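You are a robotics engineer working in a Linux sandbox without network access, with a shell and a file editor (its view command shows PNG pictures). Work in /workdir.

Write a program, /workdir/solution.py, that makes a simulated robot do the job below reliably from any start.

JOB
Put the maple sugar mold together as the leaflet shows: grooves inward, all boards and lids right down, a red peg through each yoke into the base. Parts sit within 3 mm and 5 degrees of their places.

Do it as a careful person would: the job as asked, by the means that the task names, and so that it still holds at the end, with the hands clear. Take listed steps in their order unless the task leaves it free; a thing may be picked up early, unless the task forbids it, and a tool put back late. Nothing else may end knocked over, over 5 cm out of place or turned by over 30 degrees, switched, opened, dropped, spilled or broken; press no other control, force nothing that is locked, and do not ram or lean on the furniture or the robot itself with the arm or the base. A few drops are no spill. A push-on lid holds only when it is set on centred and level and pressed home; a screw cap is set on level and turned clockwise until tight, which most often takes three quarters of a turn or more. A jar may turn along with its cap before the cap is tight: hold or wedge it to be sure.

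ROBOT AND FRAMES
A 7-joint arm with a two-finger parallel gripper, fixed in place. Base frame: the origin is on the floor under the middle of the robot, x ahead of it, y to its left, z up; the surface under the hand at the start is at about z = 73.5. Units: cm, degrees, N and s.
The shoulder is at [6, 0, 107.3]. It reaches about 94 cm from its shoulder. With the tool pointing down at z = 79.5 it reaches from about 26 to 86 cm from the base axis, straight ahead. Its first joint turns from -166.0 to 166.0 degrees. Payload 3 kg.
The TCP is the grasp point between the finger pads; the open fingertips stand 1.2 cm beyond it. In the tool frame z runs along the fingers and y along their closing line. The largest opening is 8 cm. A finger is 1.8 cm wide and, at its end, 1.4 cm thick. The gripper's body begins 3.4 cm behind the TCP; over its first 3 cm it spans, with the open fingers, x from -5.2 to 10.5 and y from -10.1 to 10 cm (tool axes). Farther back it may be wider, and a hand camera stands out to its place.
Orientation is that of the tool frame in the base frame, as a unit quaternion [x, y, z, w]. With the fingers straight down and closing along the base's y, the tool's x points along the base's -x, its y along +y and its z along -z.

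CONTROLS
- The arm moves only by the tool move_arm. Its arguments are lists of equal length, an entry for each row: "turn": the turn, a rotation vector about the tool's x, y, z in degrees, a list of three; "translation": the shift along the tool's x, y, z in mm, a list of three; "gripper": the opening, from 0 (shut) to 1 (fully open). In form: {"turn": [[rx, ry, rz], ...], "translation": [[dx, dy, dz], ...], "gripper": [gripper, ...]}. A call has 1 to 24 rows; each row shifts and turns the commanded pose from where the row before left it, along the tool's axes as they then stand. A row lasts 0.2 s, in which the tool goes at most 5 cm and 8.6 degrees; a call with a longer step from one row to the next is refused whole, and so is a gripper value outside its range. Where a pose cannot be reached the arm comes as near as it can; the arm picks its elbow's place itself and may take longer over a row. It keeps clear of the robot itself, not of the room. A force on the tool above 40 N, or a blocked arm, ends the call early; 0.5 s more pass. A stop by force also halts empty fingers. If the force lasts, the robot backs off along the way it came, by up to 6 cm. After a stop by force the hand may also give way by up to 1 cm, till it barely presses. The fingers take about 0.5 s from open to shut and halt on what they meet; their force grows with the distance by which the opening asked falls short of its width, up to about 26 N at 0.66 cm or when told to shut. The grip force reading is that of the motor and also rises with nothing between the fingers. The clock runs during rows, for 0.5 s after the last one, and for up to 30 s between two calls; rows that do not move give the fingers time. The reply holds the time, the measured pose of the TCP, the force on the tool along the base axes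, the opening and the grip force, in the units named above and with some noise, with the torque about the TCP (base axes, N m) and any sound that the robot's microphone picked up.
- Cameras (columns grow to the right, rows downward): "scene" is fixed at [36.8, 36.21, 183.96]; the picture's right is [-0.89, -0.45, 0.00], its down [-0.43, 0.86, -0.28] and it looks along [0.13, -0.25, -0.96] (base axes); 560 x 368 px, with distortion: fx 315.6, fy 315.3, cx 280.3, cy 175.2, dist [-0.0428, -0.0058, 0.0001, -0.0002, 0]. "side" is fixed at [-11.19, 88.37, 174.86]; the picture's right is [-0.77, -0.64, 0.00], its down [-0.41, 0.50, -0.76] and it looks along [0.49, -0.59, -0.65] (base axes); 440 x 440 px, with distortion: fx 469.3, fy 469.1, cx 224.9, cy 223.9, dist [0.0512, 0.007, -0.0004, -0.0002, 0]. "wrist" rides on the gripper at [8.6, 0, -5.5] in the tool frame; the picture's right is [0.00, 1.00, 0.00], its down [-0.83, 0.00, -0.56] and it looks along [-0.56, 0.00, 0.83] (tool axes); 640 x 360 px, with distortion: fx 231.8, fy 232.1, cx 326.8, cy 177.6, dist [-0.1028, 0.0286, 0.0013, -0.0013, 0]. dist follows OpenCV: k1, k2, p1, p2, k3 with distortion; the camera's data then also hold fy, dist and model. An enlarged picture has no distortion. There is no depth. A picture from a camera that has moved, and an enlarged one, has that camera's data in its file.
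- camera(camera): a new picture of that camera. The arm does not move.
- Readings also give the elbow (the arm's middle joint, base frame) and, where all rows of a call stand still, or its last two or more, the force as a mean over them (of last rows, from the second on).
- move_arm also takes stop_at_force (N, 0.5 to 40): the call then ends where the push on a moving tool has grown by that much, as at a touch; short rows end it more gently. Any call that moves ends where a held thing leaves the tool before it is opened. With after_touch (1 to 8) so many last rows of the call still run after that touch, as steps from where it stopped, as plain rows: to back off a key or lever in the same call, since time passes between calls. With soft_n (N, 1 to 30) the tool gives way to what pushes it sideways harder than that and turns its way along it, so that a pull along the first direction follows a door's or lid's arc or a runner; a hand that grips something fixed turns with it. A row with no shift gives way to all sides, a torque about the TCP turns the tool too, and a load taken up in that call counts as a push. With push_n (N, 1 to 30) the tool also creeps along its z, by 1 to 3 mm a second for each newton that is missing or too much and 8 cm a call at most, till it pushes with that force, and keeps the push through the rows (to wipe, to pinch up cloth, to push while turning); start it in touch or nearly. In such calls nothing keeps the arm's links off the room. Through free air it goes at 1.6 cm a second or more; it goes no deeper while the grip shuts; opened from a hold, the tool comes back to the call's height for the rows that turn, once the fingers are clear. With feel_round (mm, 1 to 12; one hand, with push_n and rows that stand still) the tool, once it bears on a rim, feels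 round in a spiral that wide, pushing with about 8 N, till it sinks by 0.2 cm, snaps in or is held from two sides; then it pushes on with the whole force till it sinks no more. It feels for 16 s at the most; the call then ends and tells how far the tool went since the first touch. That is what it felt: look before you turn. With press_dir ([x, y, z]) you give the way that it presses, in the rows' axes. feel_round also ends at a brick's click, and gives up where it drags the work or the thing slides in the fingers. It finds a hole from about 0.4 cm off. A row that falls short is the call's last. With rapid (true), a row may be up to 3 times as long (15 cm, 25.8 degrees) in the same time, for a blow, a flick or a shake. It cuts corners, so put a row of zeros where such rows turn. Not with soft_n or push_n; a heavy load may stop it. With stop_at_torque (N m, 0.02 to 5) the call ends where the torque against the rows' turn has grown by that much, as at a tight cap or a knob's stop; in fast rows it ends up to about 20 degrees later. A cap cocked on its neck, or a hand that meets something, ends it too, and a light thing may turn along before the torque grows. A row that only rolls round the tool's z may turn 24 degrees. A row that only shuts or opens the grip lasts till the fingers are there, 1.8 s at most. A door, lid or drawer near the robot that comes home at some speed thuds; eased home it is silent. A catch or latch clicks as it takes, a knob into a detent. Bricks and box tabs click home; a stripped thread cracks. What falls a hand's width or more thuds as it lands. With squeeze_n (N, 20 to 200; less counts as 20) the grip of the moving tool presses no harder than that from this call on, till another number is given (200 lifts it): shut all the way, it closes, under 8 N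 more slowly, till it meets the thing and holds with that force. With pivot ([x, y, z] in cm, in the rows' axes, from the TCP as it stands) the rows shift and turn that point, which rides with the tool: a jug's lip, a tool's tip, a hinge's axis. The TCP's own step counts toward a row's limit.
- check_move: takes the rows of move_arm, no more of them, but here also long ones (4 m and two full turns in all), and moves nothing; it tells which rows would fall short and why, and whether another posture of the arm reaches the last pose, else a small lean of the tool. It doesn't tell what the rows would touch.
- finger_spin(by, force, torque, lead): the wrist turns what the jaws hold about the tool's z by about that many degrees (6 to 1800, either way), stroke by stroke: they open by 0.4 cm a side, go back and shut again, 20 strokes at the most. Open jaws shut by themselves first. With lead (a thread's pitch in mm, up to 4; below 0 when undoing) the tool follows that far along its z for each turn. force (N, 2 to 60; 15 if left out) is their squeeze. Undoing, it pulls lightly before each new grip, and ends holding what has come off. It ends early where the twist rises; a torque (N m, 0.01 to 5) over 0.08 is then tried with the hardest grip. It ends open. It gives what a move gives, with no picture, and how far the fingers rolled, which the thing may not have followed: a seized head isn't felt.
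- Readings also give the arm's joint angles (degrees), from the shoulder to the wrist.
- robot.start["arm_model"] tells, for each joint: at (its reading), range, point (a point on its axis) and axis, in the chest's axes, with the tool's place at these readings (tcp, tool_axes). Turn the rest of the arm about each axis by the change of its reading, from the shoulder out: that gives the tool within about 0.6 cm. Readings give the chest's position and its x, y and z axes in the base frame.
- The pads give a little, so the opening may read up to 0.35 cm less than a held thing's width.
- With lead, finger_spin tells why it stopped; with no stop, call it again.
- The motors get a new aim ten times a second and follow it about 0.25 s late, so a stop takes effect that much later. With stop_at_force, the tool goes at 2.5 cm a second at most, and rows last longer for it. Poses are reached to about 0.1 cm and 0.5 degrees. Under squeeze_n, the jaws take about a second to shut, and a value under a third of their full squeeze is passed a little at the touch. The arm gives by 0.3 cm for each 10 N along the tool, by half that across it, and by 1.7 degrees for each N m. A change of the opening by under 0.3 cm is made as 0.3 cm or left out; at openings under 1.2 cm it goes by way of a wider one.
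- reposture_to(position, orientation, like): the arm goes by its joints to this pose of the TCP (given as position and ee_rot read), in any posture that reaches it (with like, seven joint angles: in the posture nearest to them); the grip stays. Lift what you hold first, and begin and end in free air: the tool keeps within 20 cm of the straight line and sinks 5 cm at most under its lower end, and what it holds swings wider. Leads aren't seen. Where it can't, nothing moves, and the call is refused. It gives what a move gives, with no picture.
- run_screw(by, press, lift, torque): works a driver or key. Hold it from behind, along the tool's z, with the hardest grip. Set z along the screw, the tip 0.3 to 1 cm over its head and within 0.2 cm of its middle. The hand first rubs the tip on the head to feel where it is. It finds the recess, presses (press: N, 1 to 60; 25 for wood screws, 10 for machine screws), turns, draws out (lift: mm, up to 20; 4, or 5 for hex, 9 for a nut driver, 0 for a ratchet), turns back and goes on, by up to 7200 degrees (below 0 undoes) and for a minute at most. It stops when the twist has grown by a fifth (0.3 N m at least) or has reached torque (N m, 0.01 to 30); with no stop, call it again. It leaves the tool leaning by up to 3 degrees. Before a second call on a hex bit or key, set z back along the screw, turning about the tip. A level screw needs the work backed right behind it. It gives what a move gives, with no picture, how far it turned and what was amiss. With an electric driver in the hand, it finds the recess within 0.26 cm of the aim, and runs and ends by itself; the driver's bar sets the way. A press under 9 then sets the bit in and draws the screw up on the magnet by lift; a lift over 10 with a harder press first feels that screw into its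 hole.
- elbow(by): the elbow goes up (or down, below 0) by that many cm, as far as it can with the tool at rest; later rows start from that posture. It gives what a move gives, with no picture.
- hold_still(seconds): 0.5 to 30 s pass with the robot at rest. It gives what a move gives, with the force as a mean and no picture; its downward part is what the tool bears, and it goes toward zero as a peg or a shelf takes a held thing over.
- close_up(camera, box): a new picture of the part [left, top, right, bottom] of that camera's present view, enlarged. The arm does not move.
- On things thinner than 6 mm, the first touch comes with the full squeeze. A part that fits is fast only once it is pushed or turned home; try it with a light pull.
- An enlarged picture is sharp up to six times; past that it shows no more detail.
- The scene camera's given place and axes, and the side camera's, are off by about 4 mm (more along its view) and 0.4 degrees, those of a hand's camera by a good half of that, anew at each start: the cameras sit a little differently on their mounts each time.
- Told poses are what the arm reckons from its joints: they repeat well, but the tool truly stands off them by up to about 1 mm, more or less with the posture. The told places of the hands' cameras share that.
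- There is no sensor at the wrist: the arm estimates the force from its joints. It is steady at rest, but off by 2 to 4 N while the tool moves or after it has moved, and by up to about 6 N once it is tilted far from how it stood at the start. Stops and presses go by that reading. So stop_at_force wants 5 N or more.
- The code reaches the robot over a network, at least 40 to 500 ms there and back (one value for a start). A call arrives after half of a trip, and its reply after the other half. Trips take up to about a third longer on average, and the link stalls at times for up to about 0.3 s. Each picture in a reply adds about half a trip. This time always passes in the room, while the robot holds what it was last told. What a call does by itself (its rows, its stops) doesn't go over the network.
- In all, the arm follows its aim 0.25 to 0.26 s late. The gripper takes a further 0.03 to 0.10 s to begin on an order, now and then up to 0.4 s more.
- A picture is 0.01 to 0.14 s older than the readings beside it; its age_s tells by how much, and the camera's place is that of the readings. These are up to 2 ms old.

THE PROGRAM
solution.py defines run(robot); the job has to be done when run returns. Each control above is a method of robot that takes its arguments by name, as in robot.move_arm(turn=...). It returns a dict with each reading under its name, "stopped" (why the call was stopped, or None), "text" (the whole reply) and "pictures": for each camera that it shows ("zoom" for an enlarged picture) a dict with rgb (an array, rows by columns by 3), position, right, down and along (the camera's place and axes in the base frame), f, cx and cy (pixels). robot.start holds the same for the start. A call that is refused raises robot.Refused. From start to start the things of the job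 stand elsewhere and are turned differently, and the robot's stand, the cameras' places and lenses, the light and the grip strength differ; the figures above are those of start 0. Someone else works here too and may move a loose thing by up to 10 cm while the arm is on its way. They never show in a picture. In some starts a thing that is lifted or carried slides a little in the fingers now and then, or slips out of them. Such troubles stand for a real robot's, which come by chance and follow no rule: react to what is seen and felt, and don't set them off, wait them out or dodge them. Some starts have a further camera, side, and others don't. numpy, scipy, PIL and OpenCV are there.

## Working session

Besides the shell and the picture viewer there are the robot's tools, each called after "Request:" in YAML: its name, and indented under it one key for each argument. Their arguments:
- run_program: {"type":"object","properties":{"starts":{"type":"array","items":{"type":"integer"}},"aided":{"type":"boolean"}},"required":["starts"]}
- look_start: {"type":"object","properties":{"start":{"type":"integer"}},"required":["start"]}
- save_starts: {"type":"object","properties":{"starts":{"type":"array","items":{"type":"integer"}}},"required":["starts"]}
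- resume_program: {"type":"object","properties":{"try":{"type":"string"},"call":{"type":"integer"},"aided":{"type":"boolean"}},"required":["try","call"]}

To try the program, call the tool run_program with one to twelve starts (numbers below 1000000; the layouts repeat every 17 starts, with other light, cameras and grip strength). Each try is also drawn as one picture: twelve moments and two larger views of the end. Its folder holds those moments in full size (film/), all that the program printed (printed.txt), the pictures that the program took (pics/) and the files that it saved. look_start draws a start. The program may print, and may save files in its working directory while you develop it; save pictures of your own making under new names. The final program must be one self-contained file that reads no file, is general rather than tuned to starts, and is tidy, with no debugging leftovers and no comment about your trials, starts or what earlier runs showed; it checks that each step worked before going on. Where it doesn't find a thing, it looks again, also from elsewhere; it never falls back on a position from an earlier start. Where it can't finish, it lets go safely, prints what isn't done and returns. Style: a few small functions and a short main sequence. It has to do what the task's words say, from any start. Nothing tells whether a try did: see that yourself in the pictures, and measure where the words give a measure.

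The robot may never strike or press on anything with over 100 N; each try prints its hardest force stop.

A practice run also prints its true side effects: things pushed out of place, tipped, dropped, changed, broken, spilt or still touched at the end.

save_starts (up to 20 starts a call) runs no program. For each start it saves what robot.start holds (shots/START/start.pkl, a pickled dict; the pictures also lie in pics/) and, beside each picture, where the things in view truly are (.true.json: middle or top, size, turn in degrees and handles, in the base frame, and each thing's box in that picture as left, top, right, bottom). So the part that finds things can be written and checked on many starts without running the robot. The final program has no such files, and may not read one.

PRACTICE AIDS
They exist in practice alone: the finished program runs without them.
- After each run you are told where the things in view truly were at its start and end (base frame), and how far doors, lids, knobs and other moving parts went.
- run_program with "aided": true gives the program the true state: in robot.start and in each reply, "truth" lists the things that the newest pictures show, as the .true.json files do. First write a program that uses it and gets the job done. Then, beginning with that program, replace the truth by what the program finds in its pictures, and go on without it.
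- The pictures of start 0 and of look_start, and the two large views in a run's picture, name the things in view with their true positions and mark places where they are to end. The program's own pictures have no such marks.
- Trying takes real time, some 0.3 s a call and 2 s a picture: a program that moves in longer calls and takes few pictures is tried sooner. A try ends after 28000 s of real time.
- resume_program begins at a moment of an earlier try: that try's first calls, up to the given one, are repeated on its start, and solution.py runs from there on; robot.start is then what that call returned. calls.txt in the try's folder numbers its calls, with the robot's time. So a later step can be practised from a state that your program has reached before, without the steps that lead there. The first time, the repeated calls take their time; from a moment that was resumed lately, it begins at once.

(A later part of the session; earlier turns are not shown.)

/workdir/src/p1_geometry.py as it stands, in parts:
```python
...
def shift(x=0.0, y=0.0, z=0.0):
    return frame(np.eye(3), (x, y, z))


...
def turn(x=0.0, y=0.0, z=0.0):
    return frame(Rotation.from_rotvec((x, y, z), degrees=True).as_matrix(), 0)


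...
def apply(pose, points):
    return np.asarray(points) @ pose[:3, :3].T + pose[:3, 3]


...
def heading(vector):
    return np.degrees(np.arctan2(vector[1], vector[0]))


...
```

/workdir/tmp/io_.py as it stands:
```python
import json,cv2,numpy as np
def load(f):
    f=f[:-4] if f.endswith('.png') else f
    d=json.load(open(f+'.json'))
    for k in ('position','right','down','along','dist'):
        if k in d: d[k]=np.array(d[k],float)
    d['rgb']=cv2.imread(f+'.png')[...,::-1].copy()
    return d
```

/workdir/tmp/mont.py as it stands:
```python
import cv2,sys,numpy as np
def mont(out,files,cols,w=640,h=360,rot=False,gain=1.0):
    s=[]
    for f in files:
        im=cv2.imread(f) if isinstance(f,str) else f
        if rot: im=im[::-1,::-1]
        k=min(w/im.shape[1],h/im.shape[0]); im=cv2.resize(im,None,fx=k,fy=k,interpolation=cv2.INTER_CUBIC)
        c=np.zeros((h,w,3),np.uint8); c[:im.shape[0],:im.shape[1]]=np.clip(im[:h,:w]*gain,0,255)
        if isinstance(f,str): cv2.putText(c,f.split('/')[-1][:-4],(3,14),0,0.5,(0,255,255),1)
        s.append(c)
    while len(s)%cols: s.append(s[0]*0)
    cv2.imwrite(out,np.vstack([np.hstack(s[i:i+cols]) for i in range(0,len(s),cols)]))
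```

Request:
resume_program:
  try: "019_start6"
  call: 75
  aided: true

```text
start 6: the program crashed; ended at 181 s after 1 calls; force stops 0; side effects: mould side2 is still touched; picture: runs/020_start6/film.png
truly, at the start (base frame, cm): sugar mold base middle [62.1, 11.0, 74.7], turned 16.0 degrees; grooved side board middle [74.9, 43.9, 76.9], turned -95.0 degrees; grooved side board middle [69.5, 44.4, 76.9], turned 85.0 degrees; cross board middle [51.0, 42.1, 76.5], turned -94.0 degrees; cross board middle [50.7, 38.0, 76.5], turned -94.0 degrees; cross board middle [50.4, 33.8, 76.5], turned -94.0 degrees; cross board middle [50.2, 29.6, 76.5], turned -94.0 degrees; cross board middle [49.9, 25.4, 76.5], turned -94.0 degrees; dark yoke middle [49.2, -11.2, 75.1], turned 102.0 degrees; red peg middle [62.5, -33.2, 78.4], turned -72.0 degrees; dark yoke middle [53.2, -19.7, 75.1], turned -95.0 degrees; red peg middle [67.2, -31.6, 78.4], turned -72.0 degrees; press lid middle [63.1, -10.7, 75.3], turned -69.0 degrees; press lid middle [67.1, -22.6, 75.3], turned -97.0 degrees; press lid middle [81.9, -10.7, 75.3], turned -68.0 degrees; press lid middle [79.7, -20.9, 75.3], turned -114.0 degrees
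truly, at the end (base frame, cm): sugar mold base middle [62.1, 11.0, 74.7], turned 16.0 degrees; grooved side board middle [74.9, 43.9, 76.9], turned -95.0 degrees; grooved side board middle [70.0, 26.0, 87.5], turned -172.0 degrees; cross board middle [51.0, 42.1, 76.5], turned -94.0 degrees; cross board middle [50.7, 38.0, 76.5], turned -94.0 degrees; cross board middle [50.4, 33.8, 76.5], turned -94.0 degrees; cross board middle [50.2, 29.6, 76.5], turned -94.0 degrees; cross board middle [49.9, 25.4, 76.5], turned -94.0 degrees; dark yoke middle [49.2, -11.2, 75.1], turned 102.0 degrees; red peg middle [62.5, -33.2, 78.4], turned -72.0 degrees; dark yoke middle [53.2, -19.7, 75.1], turned -95.0 degrees; red peg middle [67.2, -31.6, 78.4], turned -72.0 degrees; press lid middle [63.1, -10.7, 75.3], turned -69.0 degrees; press lid middle [67.1, -22.6, 75.3], turned -97.0 degrees; press lid middle [81.9, -10.7, 75.3], turned -68.0 degrees; press lid middle [79.7, -20.9, 75.3], turned -114.0 degrees
Traceback (most recent call last):
  File "solution.py", line 6, in run
    show('start', robot.camera(camera='scene'))
    ~~~~^^^^^^^^^^^^^^^^^^^^^^^^^^^^^^^^^^^^^^^
  File "solution.py", line 4, in show
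    print(tag, r['clock'], r['grip_width'], [{k: v for k, v in x.items() if k not in ('box',)} for x in t][:3])
               ~^^^^^^^^^
KeyError: 'clock'
```

```bash
cd /workdir; sed -i "s/r\['clock'\], r\['grip_width'\], //" solution.py; cat solution.py | head -5
```

```text
import numpy as np
def show(tag, r):
    t = [x for x in r.get('truth', []) if 'side' in str(x.get('name'))]
    print(tag, [{k: v for k, v in x.items() if k not in ('box',)} for x in t][:3])
def run(robot):
```

Request:
resume_program:
  try: "019_start6"
  call: 75
  aided: true

```text
start 6: the program ran to its end; ended at 190 s after 9 calls; force stops 0; side effects: mould side2 is still touched; picture: runs/021_start6/film.png
truly, at the start (base frame, cm): sugar mold base middle [62.1, 11.0, 74.7], turned 16.0 degrees; grooved side board middle [74.9, 43.9, 76.9], turned -95.0 degrees; grooved side board middle [69.5, 44.4, 76.9], turned 85.0 degrees; cross board middle [51.0, 42.1, 76.5], turned -94.0 degrees; cross board middle [50.7, 38.0, 76.5], turned -94.0 degrees; cross board middle [50.4, 33.8, 76.5], turned -94.0 degrees; cross board middle [50.2, 29.6, 76.5], turned -94.0 degrees; cross board middle [49.9, 25.4, 76.5], turned -94.0 degrees; dark yoke middle [49.2, -11.2, 75.1], turned 102.0 degrees; red peg middle [62.5, -33.2, 78.4], turned -72.0 degrees; dark yoke middle [53.2, -19.7, 75.1], turned -95.0 degrees; red peg middle [67.2, -31.6, 78.4], turned -72.0 degrees; press lid middle [63.1, -10.7, 75.3], turned -69.0 degrees; press lid middle [67.1, -22.6, 75.3], turned -97.0 degrees; press lid middle [81.9, -10.7, 75.3], turned -68.0 degrees; press lid middle [79.7, -20.9, 75.3], turned -114.0 degrees
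truly, at the end (base frame, cm): sugar mold base middle [62.1, 11.0, 74.7], turned 16.0 degrees; grooved side board middle [74.9, 43.9, 76.9], turned -95.0 degrees; grooved side board middle [64.7, 29.6, 86.2], turned -35.0 degrees; cross board middle [51.0, 42.1, 76.5], turned -94.0 degrees; cross board middle [50.7, 38.0, 76.5], turned -94.0 degrees; cross board middle [50.2, 29.6, 76.5], turned -94.0 degrees; cross board middle [49.9, 25.4, 76.5], turned -94.0 degrees; dark yoke middle [49.2, -11.2, 75.1], turned 102.0 degrees; red peg middle [62.5, -33.2, 78.4], turned -72.0 degrees; dark yoke middle [53.2, -19.7, 75.1], turned -95.0 degrees; red peg middle [67.2, -31.6, 78.4], turned -72.0 degrees; press lid middle [63.1, -10.7, 75.3], turned -69.0 degrees; press lid middle [67.1, -22.6, 75.3], turned -97.0 degrees; press lid middle [81.9, -10.7, 75.3], turned -68.0 degrees; press lid middle [79.7, -20.9, 75.3], turned -114.0 degrees; cross board block middle [50.4, 33.8, 74.4], turned -94.0 degrees
start [{'name': 'grooved side board', 'centre': [74.9, 43.9, 76.9], 'size': [28.0, 1.3, 5.6], 'yaw': -95.0, 'tilt': 0, 'foot_top_z': [74.1, 79.7]}, {'name': 'grooved side board', 'centre': [70.0, 26.0, 87.5], 'size': [28.0, 1.3, 5.6], 'yaw': -172.0, 'tilt': 90, 'foot_top_z': [73.5, 101.5]}, {'name': 'side board rest', 'centre': [72.2, 44.1, 74.5], 'size': [13.0, 9.6, 2.0], 'yaw': -95.0, 'tilt': 0, 'foot_top_z': [73.5, 75.5]}]
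opened [{'name': 'grooved side board', 'centre': [74.9, 43.9, 76.9], 'size': [28.0, 1.3, 5.6], 'yaw': -95.0, 'tilt': 0, 'foot_top_z': [74.1, 79.7]}, {'name': 'grooved side board', 'centre': [67.6, 27.4, 87.3], 'size': [28.0, 1.3, 5.6], 'yaw': -32.0, 'tilt': 90, 'foot_top_z': [73.4, 101.1]}, {'name': 'side board rest', 'centre': [72.2, 44.1, 74.5], 'size': [13.0, 9.6, 2.0], 'yaw': -95.0, 'tilt': 0, 'foot_top_z': [73.5, 75.5]}]
waited [{'name': 'grooved side board', 'centre': [74.9, 43.9, 76.9], 'size': [28.0, 1.3, 5.6], 'yaw': -95.0, 'tilt': 0, 'foot_top_z': [74.1, 79.7]}, {'name': 'grooved side board', 'centre': [67.2, 27.7, 87.2], 'size': [28.0, 1.3, 5.6], 'yaw': -33.0, 'tilt': 90, 'foot_top_z': [73.4, 101.0]}, {'name': 'side board rest', 'centre': [72.2, 44.1, 74.5], 'size': [13.0, 9.6, 2.0], 'yaw': -95.0, 'tilt': 0, 'foot_top_z': [73.5, 75.5]}]
backed [{'name': 'grooved side board', 'centre': [74.9, 43.9, 76.9], 'size': [28.0, 1.3, 5.6], 'yaw': -95.0, 'tilt': 0, 'foot_top_z': [74.1, 79.7]}, {'name': 'grooved side board', 'centre': [64.7, 29.6, 86.2], 'size': [28.0, 1.3, 5.6], 'yaw': -35.0, 'tilt': 90, 'foot_top_z': [73.3, 99.0]}]
waited [{'name': 'grooved side board', 'centre': [74.9, 43.9, 76.9], 'size': [28.0, 1.3, 5.6], 'yaw': -95.0, 'tilt': 0, 'foot_top_z': [74.1, 79.7]}, {'name': 'grooved side board', 'centre': [64.7, 29.6, 86.2], 'size': [28.0, 1.3, 5.6], 'yaw': -35.0, 'tilt': 90, 'foot_top_z': [73.3, 99.1]}]
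```

```bash
cd /workdir/tmp; cat planall.py; cat t21.py; cat t28.py; cat snap.py; cat ed.py; cat t27.py
```

```text
import sys,time,pickle; sys.path.insert(0,'/workdir')
from solution import *
from truth import things
NAMES = {'sugar mold base': (BASE, 0), 'grooved side board': (SIDE, 0), 'cross board': (CROSS, 90), 'dark yoke': (YOKE, 90), 'red peg': (PEG, 0), 'press lid': (LID, 90)}
def scene_of(s):
    sc=Scene(); L={}
    for t in sum(things(s).values(),[]):
        k,a=NAMES[t['name']]; L.setdefault(k,[]).append(shift(*t['centre'][:2], t['foot_top_z'][0]) @ turn(z=t['yaw'] + a))
    sc.base.pose=L[BASE][0]; sc.things=[sc.base]+[Thing(k,p) for k in (YOKE,LID) for p in L[k]]
    for k, r, z in ((SIDE, SIDE_RACK, 0), (CROSS, CROSS_RACK, 0), (PEG, PEG_BLOCK, 90)):
        sc.things.append(Thing(r, shift(*np.mean([p[:2, 3] for p in L[k]], 0), TABLE) @ turn(z=heading(L[k][0][:, 0]) + z), range(k.count)))
    return sc
if __name__=='__main__':
  for s in range(17):
    sc=scene_of(s); o=[]; t0=time.time()
    while seats:=sc.open_seats():
        kind=BASE.seats[seats[0]][0]; p=best_pick(sc,sc.spare(kind),seats)[1]
        if not p: o.append('NONE '+kind.name); p=(sc.spare(kind)[0],); seat=seats[0]
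        else:
            part,grip,roll,w,op=p; lean=np.degrees(np.arccos(-grip[2,2]))
            if lean>1 or abs(grip[0,3])>.1 or abs(six_of(roll)[3])>1: o.append((kind.name[:4],float(grip[0,3]),round(lean),round(six_of(roll)[3])))
            seat=min(ways_in(sc,part,grip,seats))[1]
        sc.remove(p[0]); sc.base.parts[seat]=Thing(kind,sc.base.pose@BASE.seats[seat][1])
    print(s,o,round(time.time()-t0,1))
from snap import *
run=sys.argv[1]; S=snaps(run); rng=np.random.default_rng(int(sys.argv[2]))
def desc(g): return np.array(posture(g)).round().astype(int).tolist()
cases=[(SIDE,turn(x=90)),(SIDE,turn(x=-90)),(CROSS,turn(x=90)),(YOKE,turn(x=90)),(YOKE,turn(x=180)),(PEG,turn(y=-94)),(PEG,turn(x=180)),(LID,turn(x=131)),(LID,turn(y=139)),(LID,turn(x=180)),(LID,turn(x=90))]
for kind,rot in cases:
    sc,V=unpack(S[1]); sc.chart()
    for seat,(k,_) in enumerate(BASE.seats):
        if PARTS.index(k)<PARTS.index(kind): sc.remove(sc.spare(k)[0]); sc.base.parts[seat]=Thing(k,sc.base.pose@BASE.seats[seat][1])
    old=sc.spare(kind)[0]; sc.remove(old)
    for _ in range(500):
        pose=shift(*old.middle[:2]+rng.normal(size=2)*5,TABLE)@turn(z=rng.uniform(0,360))@resting(kind.shape,rot)
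        if not collides([(kind.shape,pose)],sc.solids(),0.1): break
    part=Thing(kind,righted(kind,pose)); sc.things.append(part); o=[]; t0=time.time(); seats=sc.open_seats()
    for it in range(6):
        c,p=best_pick(sc,[part],seats)
        t=best_turn(sc,[part] if c>4 and not (p and part.upright) else [],seats,0 if p else 2)
        if t:
            (_,g,_,w,op),new=t; o.append((w,desc(part.pose@g),desc(new@g),new[2,:3].round(1).tolist())); part.pose=righted(kind,toppled(kind.shape,new))
        elif p: o.append(('PICK',round(c,1),desc(part.pose@p[2]@p[1]),round(np.degrees(np.arccos(-p[1][2,2]))))); break
        elif d:=best_drag(sc,part,seats): part.pose=shift(*d[1])@part.pose; o.append(('drag',d[1].round().tolist()[:2]))
        else: o.append('NONE'); break
    print(kind.name,pose[2,:3].round(1),round(norm(pose[:2,3])),*o,f'{time.time()-t0:.0f}s',flush=True)
from snap import *
def desc(g): return np.array(posture(g)).round().astype(int).tolist()
def solve(sc,part):
    o=[]; t0=time.time(); seats=sc.open_seats(); kind=part.kind
    for it in range(6):
        c,p=best_pick(sc,[part],seats)
        t=best_turn(sc,[part] if c>4 and not (p and part.upright) else [],seats,0 if p else 2)
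        if t:
            (_,g,_,w,op),new=t; o.append((w,float(g[0,3].round()),desc(part.pose@g),desc(new@g),new[:2,3].round().astype(int).tolist())); part.pose=righted(kind,toppled(kind.shape,new))
        elif p: o.append(('PICK',float(round(c,1)),desc(part.pose@p[2]@p[1]))); break
        elif d:=best_drag(sc,part,seats): part.pose=shift(*d[1])@part.pose; o.append(('drag',d[1].round().tolist()[:2]))
        else: o.append('NONE'); break
    return ' '.join(map(str,o)).replace(', ',',')+f' {time.time()-t0:.0f}s'
if __name__=='__main__':
  for run,i,six in [('018_start15',8,0),('018_start6',4,[63.8,38.4,74.1,62.5,-78.8,-78.8]),('018_start3',5,[71.4,-5.6,74.1,-33.4,107.6,-107.6]),('018_start10',4,[69.5,30.9,76.2,81.5,37.5,37.7])]:
    sc,V=unpack(snaps(run)[i]) if run!='018_start3' and run!='018_start10' else unpack([s for s in snaps(run) if s['what']=='inspect'][0]); 
    if run in('018_start3','018_start10'): sc.views=unpack([s for s in snaps(run) if s['what']=='survey'][2])[0].views
    sc.chart()
    if six: sc.things.append(Thing(SIDE,levelled(SIDE,step(np.array(six)))))
    part=sc.things[-1]
    if not six: part.pose=toppled(SIDE.shape,part.pose); part.pose=raised(part.pose,TABLE-lowest([(SIDE.shape,part.pose)]))
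    print(run,solve(sc,part),flush=True)
import glob,sys,pickle,time,json
exec(''.join(open(f).read() for f in sorted(glob.glob('/workdir/src/p[1-8]*.py')))+open('/workdir/tmp/debug_head.py').read())
from mont import mont
from io_ import load
KINDS={k.name:k for k in (*PARTS,BASE,*FIXTURES)}
def rundir(s): return sorted(glob.glob('/workdir/runs/*'+s))[-1]
def snaps(s): return pickle.load(open(rundir(s)+'/snaps.pkl','rb'))
def mkview(rgb,tool,cam,f,c,opening):
    t=tool@MOUNT
    w=View(dict(rgb=rgb,f=f,cx=c[0],cy=c[1],right=t[:3,0],down=t[:3,1],along=t[:3,2],position=t[:3,3]),inv(tool)@cam)
    w.hand=hand_at(tool,opening); return w
def unpack(sn):
    views=[mkview(cv2.imdecode(v[0],1),*v[1:]) for v in sn['views']]
    sc=Scene(); sc.absent=[]; sc.tint=sn['tint']; sc.views=views
    for name,pose,parts in sn['things']:
        t=Thing(KINDS[name],pose,parts)
        for s,p in parts.items(): t.parts[s].pose=p
        sc.things.append(t)
        if t.kind is BASE: sc.base=t
    return sc,views
def run_mount(d): return MOUNT@step(np.array(open(d+'/log.txt').read().split('mount [')[1].split(']')[0].split(),float))
def draw(view,items,others=(),k=1,gain=1.2):
    im=cv2.resize(np.clip(view.rgb[...,::-1]*float(gain),0,255).astype(np.uint8),None,fx=k,fy=k,interpolation=cv2.INTER_CUBIC)
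    for i,(s,p) in enumerate(items):
        P,_=visible_edges(view,s,p,[x for j,x in enumerate(items) if j!=i]+list(others))
        for u in view.pixels(P): cv2.circle(im,tuple(int(x) for x in ((u+.5)*k-.5)*16),6+4*k,(0,255,0) if i%2==0 else (255,255,0),-1,cv2.LINE_AA,4)
    return im
def crop(im,view,pts,k,w=426,h=540):
    c=((view.pixels(pts).mean(0)+.5)*k).astype(int); im=cv2.copyMakeBorder(im,h,h,w,w,0)
    return im[c[1]+h-h//2:c[1]+h+h//2,c[0]+w-w//2:c[0]+w+w//2]
def sub(p,a,b,n=1):
    p='/workdir/src/'+p; s=open(p).read(); assert s.count(a)>=1,(p,a); assert n==0 or s.count(a)==n,(p,a,s.count(a)); open(p,'w').write(s.replace(a,b))
def between(p,a,b,new):
    p='/workdir/src/'+p; s=open(p).read(); i=s.index(a); j=s.index(b,i+1) if b else len(s); open(p,'w').write(s[:i]+new+s[j:])
from snap import *
ims=[]
for a in sys.argv[1:]:
    run,i,v=a.split(':'); sc,V=unpack(snaps(run)[int(i)])
    for j in v: ims.append(draw(V[int(j)],sc.solids()))
mont('a.png',ims,2)
```

```bash
cd /workdir/tmp; cp ../runs/019_start6/solution.py ../solution.py; cat > t30.py <<'EOF'
from snap import *
import json
ims=[]
for s in range(17):
    T={}
    for f in glob.glob(f'/workdir/shots/{s}/**/*.true.json',recursive=True):
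        d=json.load(open(f)); d=d if isinstance(d,list) else d.get('things',d)
        for t in d:
            if 'centre' in t: T[(t['name'],tuple(t['centre']))]=t
    b=[t for t in T.values() if t['name']=='sugar mold base'][0]
    R=turn(z=-heading(np.array(b['centre'])))
    im=np.full((230,330,3),255,np.uint8)
    def px(p): q=apply(R,p); return np.c_[165-q[:,1]*2.6,300-q[:,0]*2.6].astype(np.int32)
    for t in T.values():
        c=apply(shift(*t['centre'])@turn(z=t['yaw']),np.array([[1,1,0],[1,-1,0],[-1,-1,0],[-1,1,0]])*np.array(t['size'])/2)
        cv2.polylines(im,[px(c)],True,(0,0,255) if t is b else (0,0,0))
    cv2.putText(im,str(s),(5,15),0,.5,(0,0,0)); ims.append(im)
ims.append(ims[0]*0)
cv2.imwrite('a.png',np.vstack([np.hstack(ims[i:i+3]) for i in range(0,18,3)]))
print({t['name'] for t in T.values()})
EOF
python3 t30.py
```

```text
{'cross board', 'grooved side board', 'red peg', 'sugar mold base', 'press lid', 'dark yoke'}
```

View /workdir/tmp/a.png

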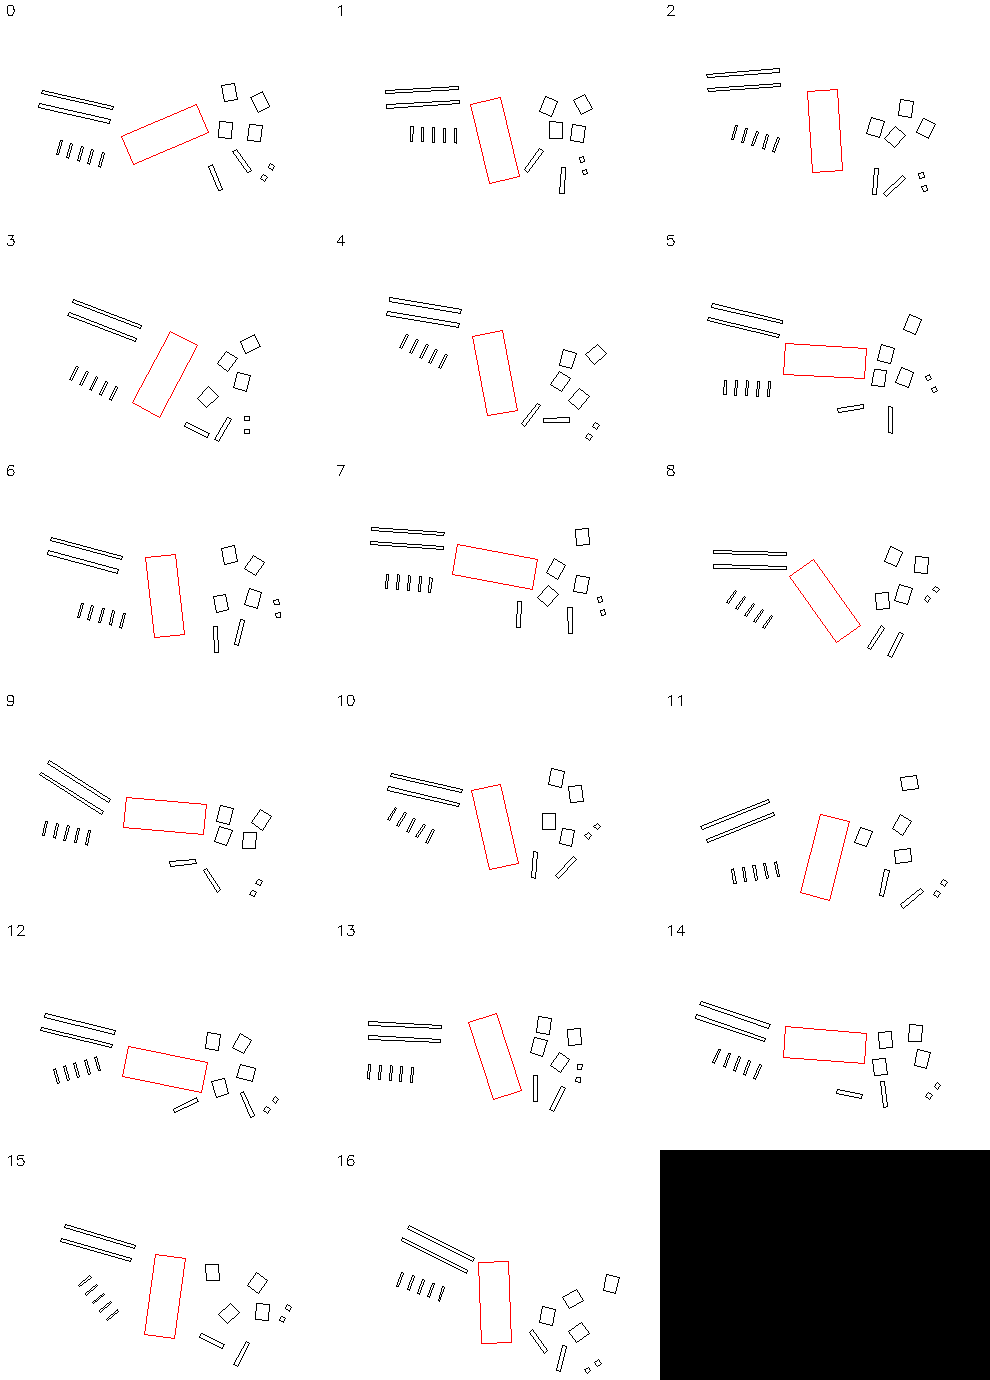

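```bash
cd /workdir/runs; grep "STOP\|^down\|^miss" 019_start10/log.txt | cut -c1-170 | head -14; grep "STOP\|^down\|^miss\|confirm base\|find base" 019_start15/log.txt | cut -c1-170 | head -40
```

```text
STOP stopped in row 10: the force on the tool chang [1.3, 0.4, 1.2] [61.77, -3.23, 78.45] 188.20
down [-0.02 -0.02 0.02 -0.07 0.24 0.01] [1.3, 0.4, 1.2] [-22.9, 32.3, 17.9, 123.3, -21.0, 27.4, -33.8]
STOP stopped in row 10: the force on the tool chang [-1.7, -4.5, -0.7] [60.13, 0.84, 90.17] 234.30
down [ 0.09 -0.08 -0.02 -0.03 -0.08 -0.26] [-1.7, -4.5, -0.7] [93.1, 74.2, -71.2, 144.1, 15.9, 0.6, 78.4]
STOP stopped in row 5: the force on the tool passed [0.4, 0.0, 1.7] [53.41, -5.33, 91.52] 251.40
miss [-1. 6.46 -0.29 1.65 0.57 -5.51] (np.float64(0.0), np.float64(-3.364164996542528e-17), np.float64(17.99999999994175)) [163.4, -53.6, -93.3, 76.4, -45.8, 111.1, 27.9]
STOP stopped in row 4: the force on the tool change [-1.3, -1.2, 7.1] [59.28, 18.01, 79.73] 367.20
STOP stopped in row 10: the force on the tool chang [-1.1, -4.9, 0.7] [73.01, 30.07, 87.7] 414.50
down [ 0.1 -0.04 -0.09 -0.17 -0.14 -0.03] [-1.1, -4.9, 0.7] [84.7, 74.9, -66.8, 102.3, -14.6, 14.9, 100.5]
STOP stopped in row 10: the force on the tool chang [0.1, -4.7, 0.2] [63.92, 5.12, 87.46] 558.20
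down [-0.04 0.05 -0.06 -0.01 -0.01 -0.19] [0.1, -4.7, 0.2] [87.3, 70.8, -66.6, 135.5, 22.3, 0.2, 70.1]
STOP stopped in row 10: the force on the tool chang [0.3, -2.0, 1.4] [61.71, -1.02, 78.68] 598.70
down [ 0.05 -0.03 -0.1 0.06 -0.23 0.11] [0.3, -2.0, 1.4] [127.8, -43.6, -138.0, 124.1, -119.5, 16.9, -89.4]
STOP stopped in row 4: the force on the tool change [0.9, 1.2, 0.6] [61.38, 11.86, 79.74] 638.40
find base [] 0.92 [56.57 15.45 73.88 -0.03 0.11 7.99]
confirm base 0.96 2099 [ 0.25 0.15 -0.27 0.05 -0.01 -0.08]
confirm base 0.93 2373 [-0. -0.03 -0.01 -0.01 -0.07 -0. ]
STOP stopped in row 10: the force on the tool chang [-2.9, 5.7, -1.6] [60.54, -2.04, 92.76] 208.80
down [ 0.01 -0.03 -0. -0.06 -0.01 0.28] [-2.9, 5.7, -1.6] [24.3, 26.1, -4.9, 128.8, -93.7, 85.8, -24.8]
STOP stopped in row 23: the held thing left the too [-0.1, 2.2, -0.5] [52.34, 11.85, 93.82] 218.50
confirm base 0.05 1717 [-0.28 0.74 -0.01 -0.01 0.01 2.54]
find base [] 0.88 [53.72 29.64 73.6 -0.04 0.07 -6.1 ]
STOP stopped in row 10: the force on the tool chang [-1.9, -1.3, 0.7] [60.85, 10.54, 87.94] 345.90
down [-0.06 -0.07 -0.1 -0.24 -0.06 0.01] [-1.9, -1.3, 0.7] [31.6, 21.8, -31.8, 133.1, 105.8, 58.3, -144.9]
confirm base 0.96 2212 [ 0. -0.06 0. 0.03 0.04 -0.02]
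STOP stopped in row 10: the force on the tool chang [-2.0, 1.4, -0.4] [61.29, -2.73, 87.91] 498.50
down [ 0.04 -0.01 -0.02 0.08 0.02 0.14] [-2.0, 1.4, -0.4] [-34.3, 19.8, 22.1, 133.4, 100.2, 43.1, -149.3]
STOP stopped in row 10: the force on the tool chang [-2.8, 0.7, 2.2] [62.13, 7.15, 78.64] 548.40
down [-0. 0.01 -0.09 -0.05 0.32 0.25] [-2.8, 0.7, 2.2] [-130.8, -48.2, 138.3, 106.4, 21.7, 56.9, -48.0]
confirm base 0.57 238 [-0.01 0.03 -0.01 -0.01 0.01 -0.04] #21
STOP stopped in row 4: the force on the tool change [-1.2, 0.7, 3.4] [53.31, 26.39, 79.81] 588.50
confirm base 0.96 429 [-0.11 -0.06 -0.08 0.02 -0.02 0.19] #22
confirm base 0.84 509 [ 0.02 -0. -0.05 0.05 -0. -0.01] #25
STOP stopped in row 3: the force on the tool change [-1.7, 0.9, 1.4] [54.05, 32.77, 80.33] 634.20
STOP stopped in row 4: the force on the tool change [-2.0, 0.2, 1.4] [54.11, 32.79, 79.94] 650.20
confirm base 0.89 542 [ 0.12 0.09 0.14 -0.28 -0.2 0.16] #26
STOP stopped in row 10: the force on the tool chang [-1.0, 0.9, 1.6] [62.01, 5.03, 77.3] 683.80
down [0.06 0.03 0.04 0.09 0.11 0.01] [-1.0, 0.9, 1.6] [-120.3, -53.0, 126.6, 117.7, 64.0, 45.3, -79.7]
```

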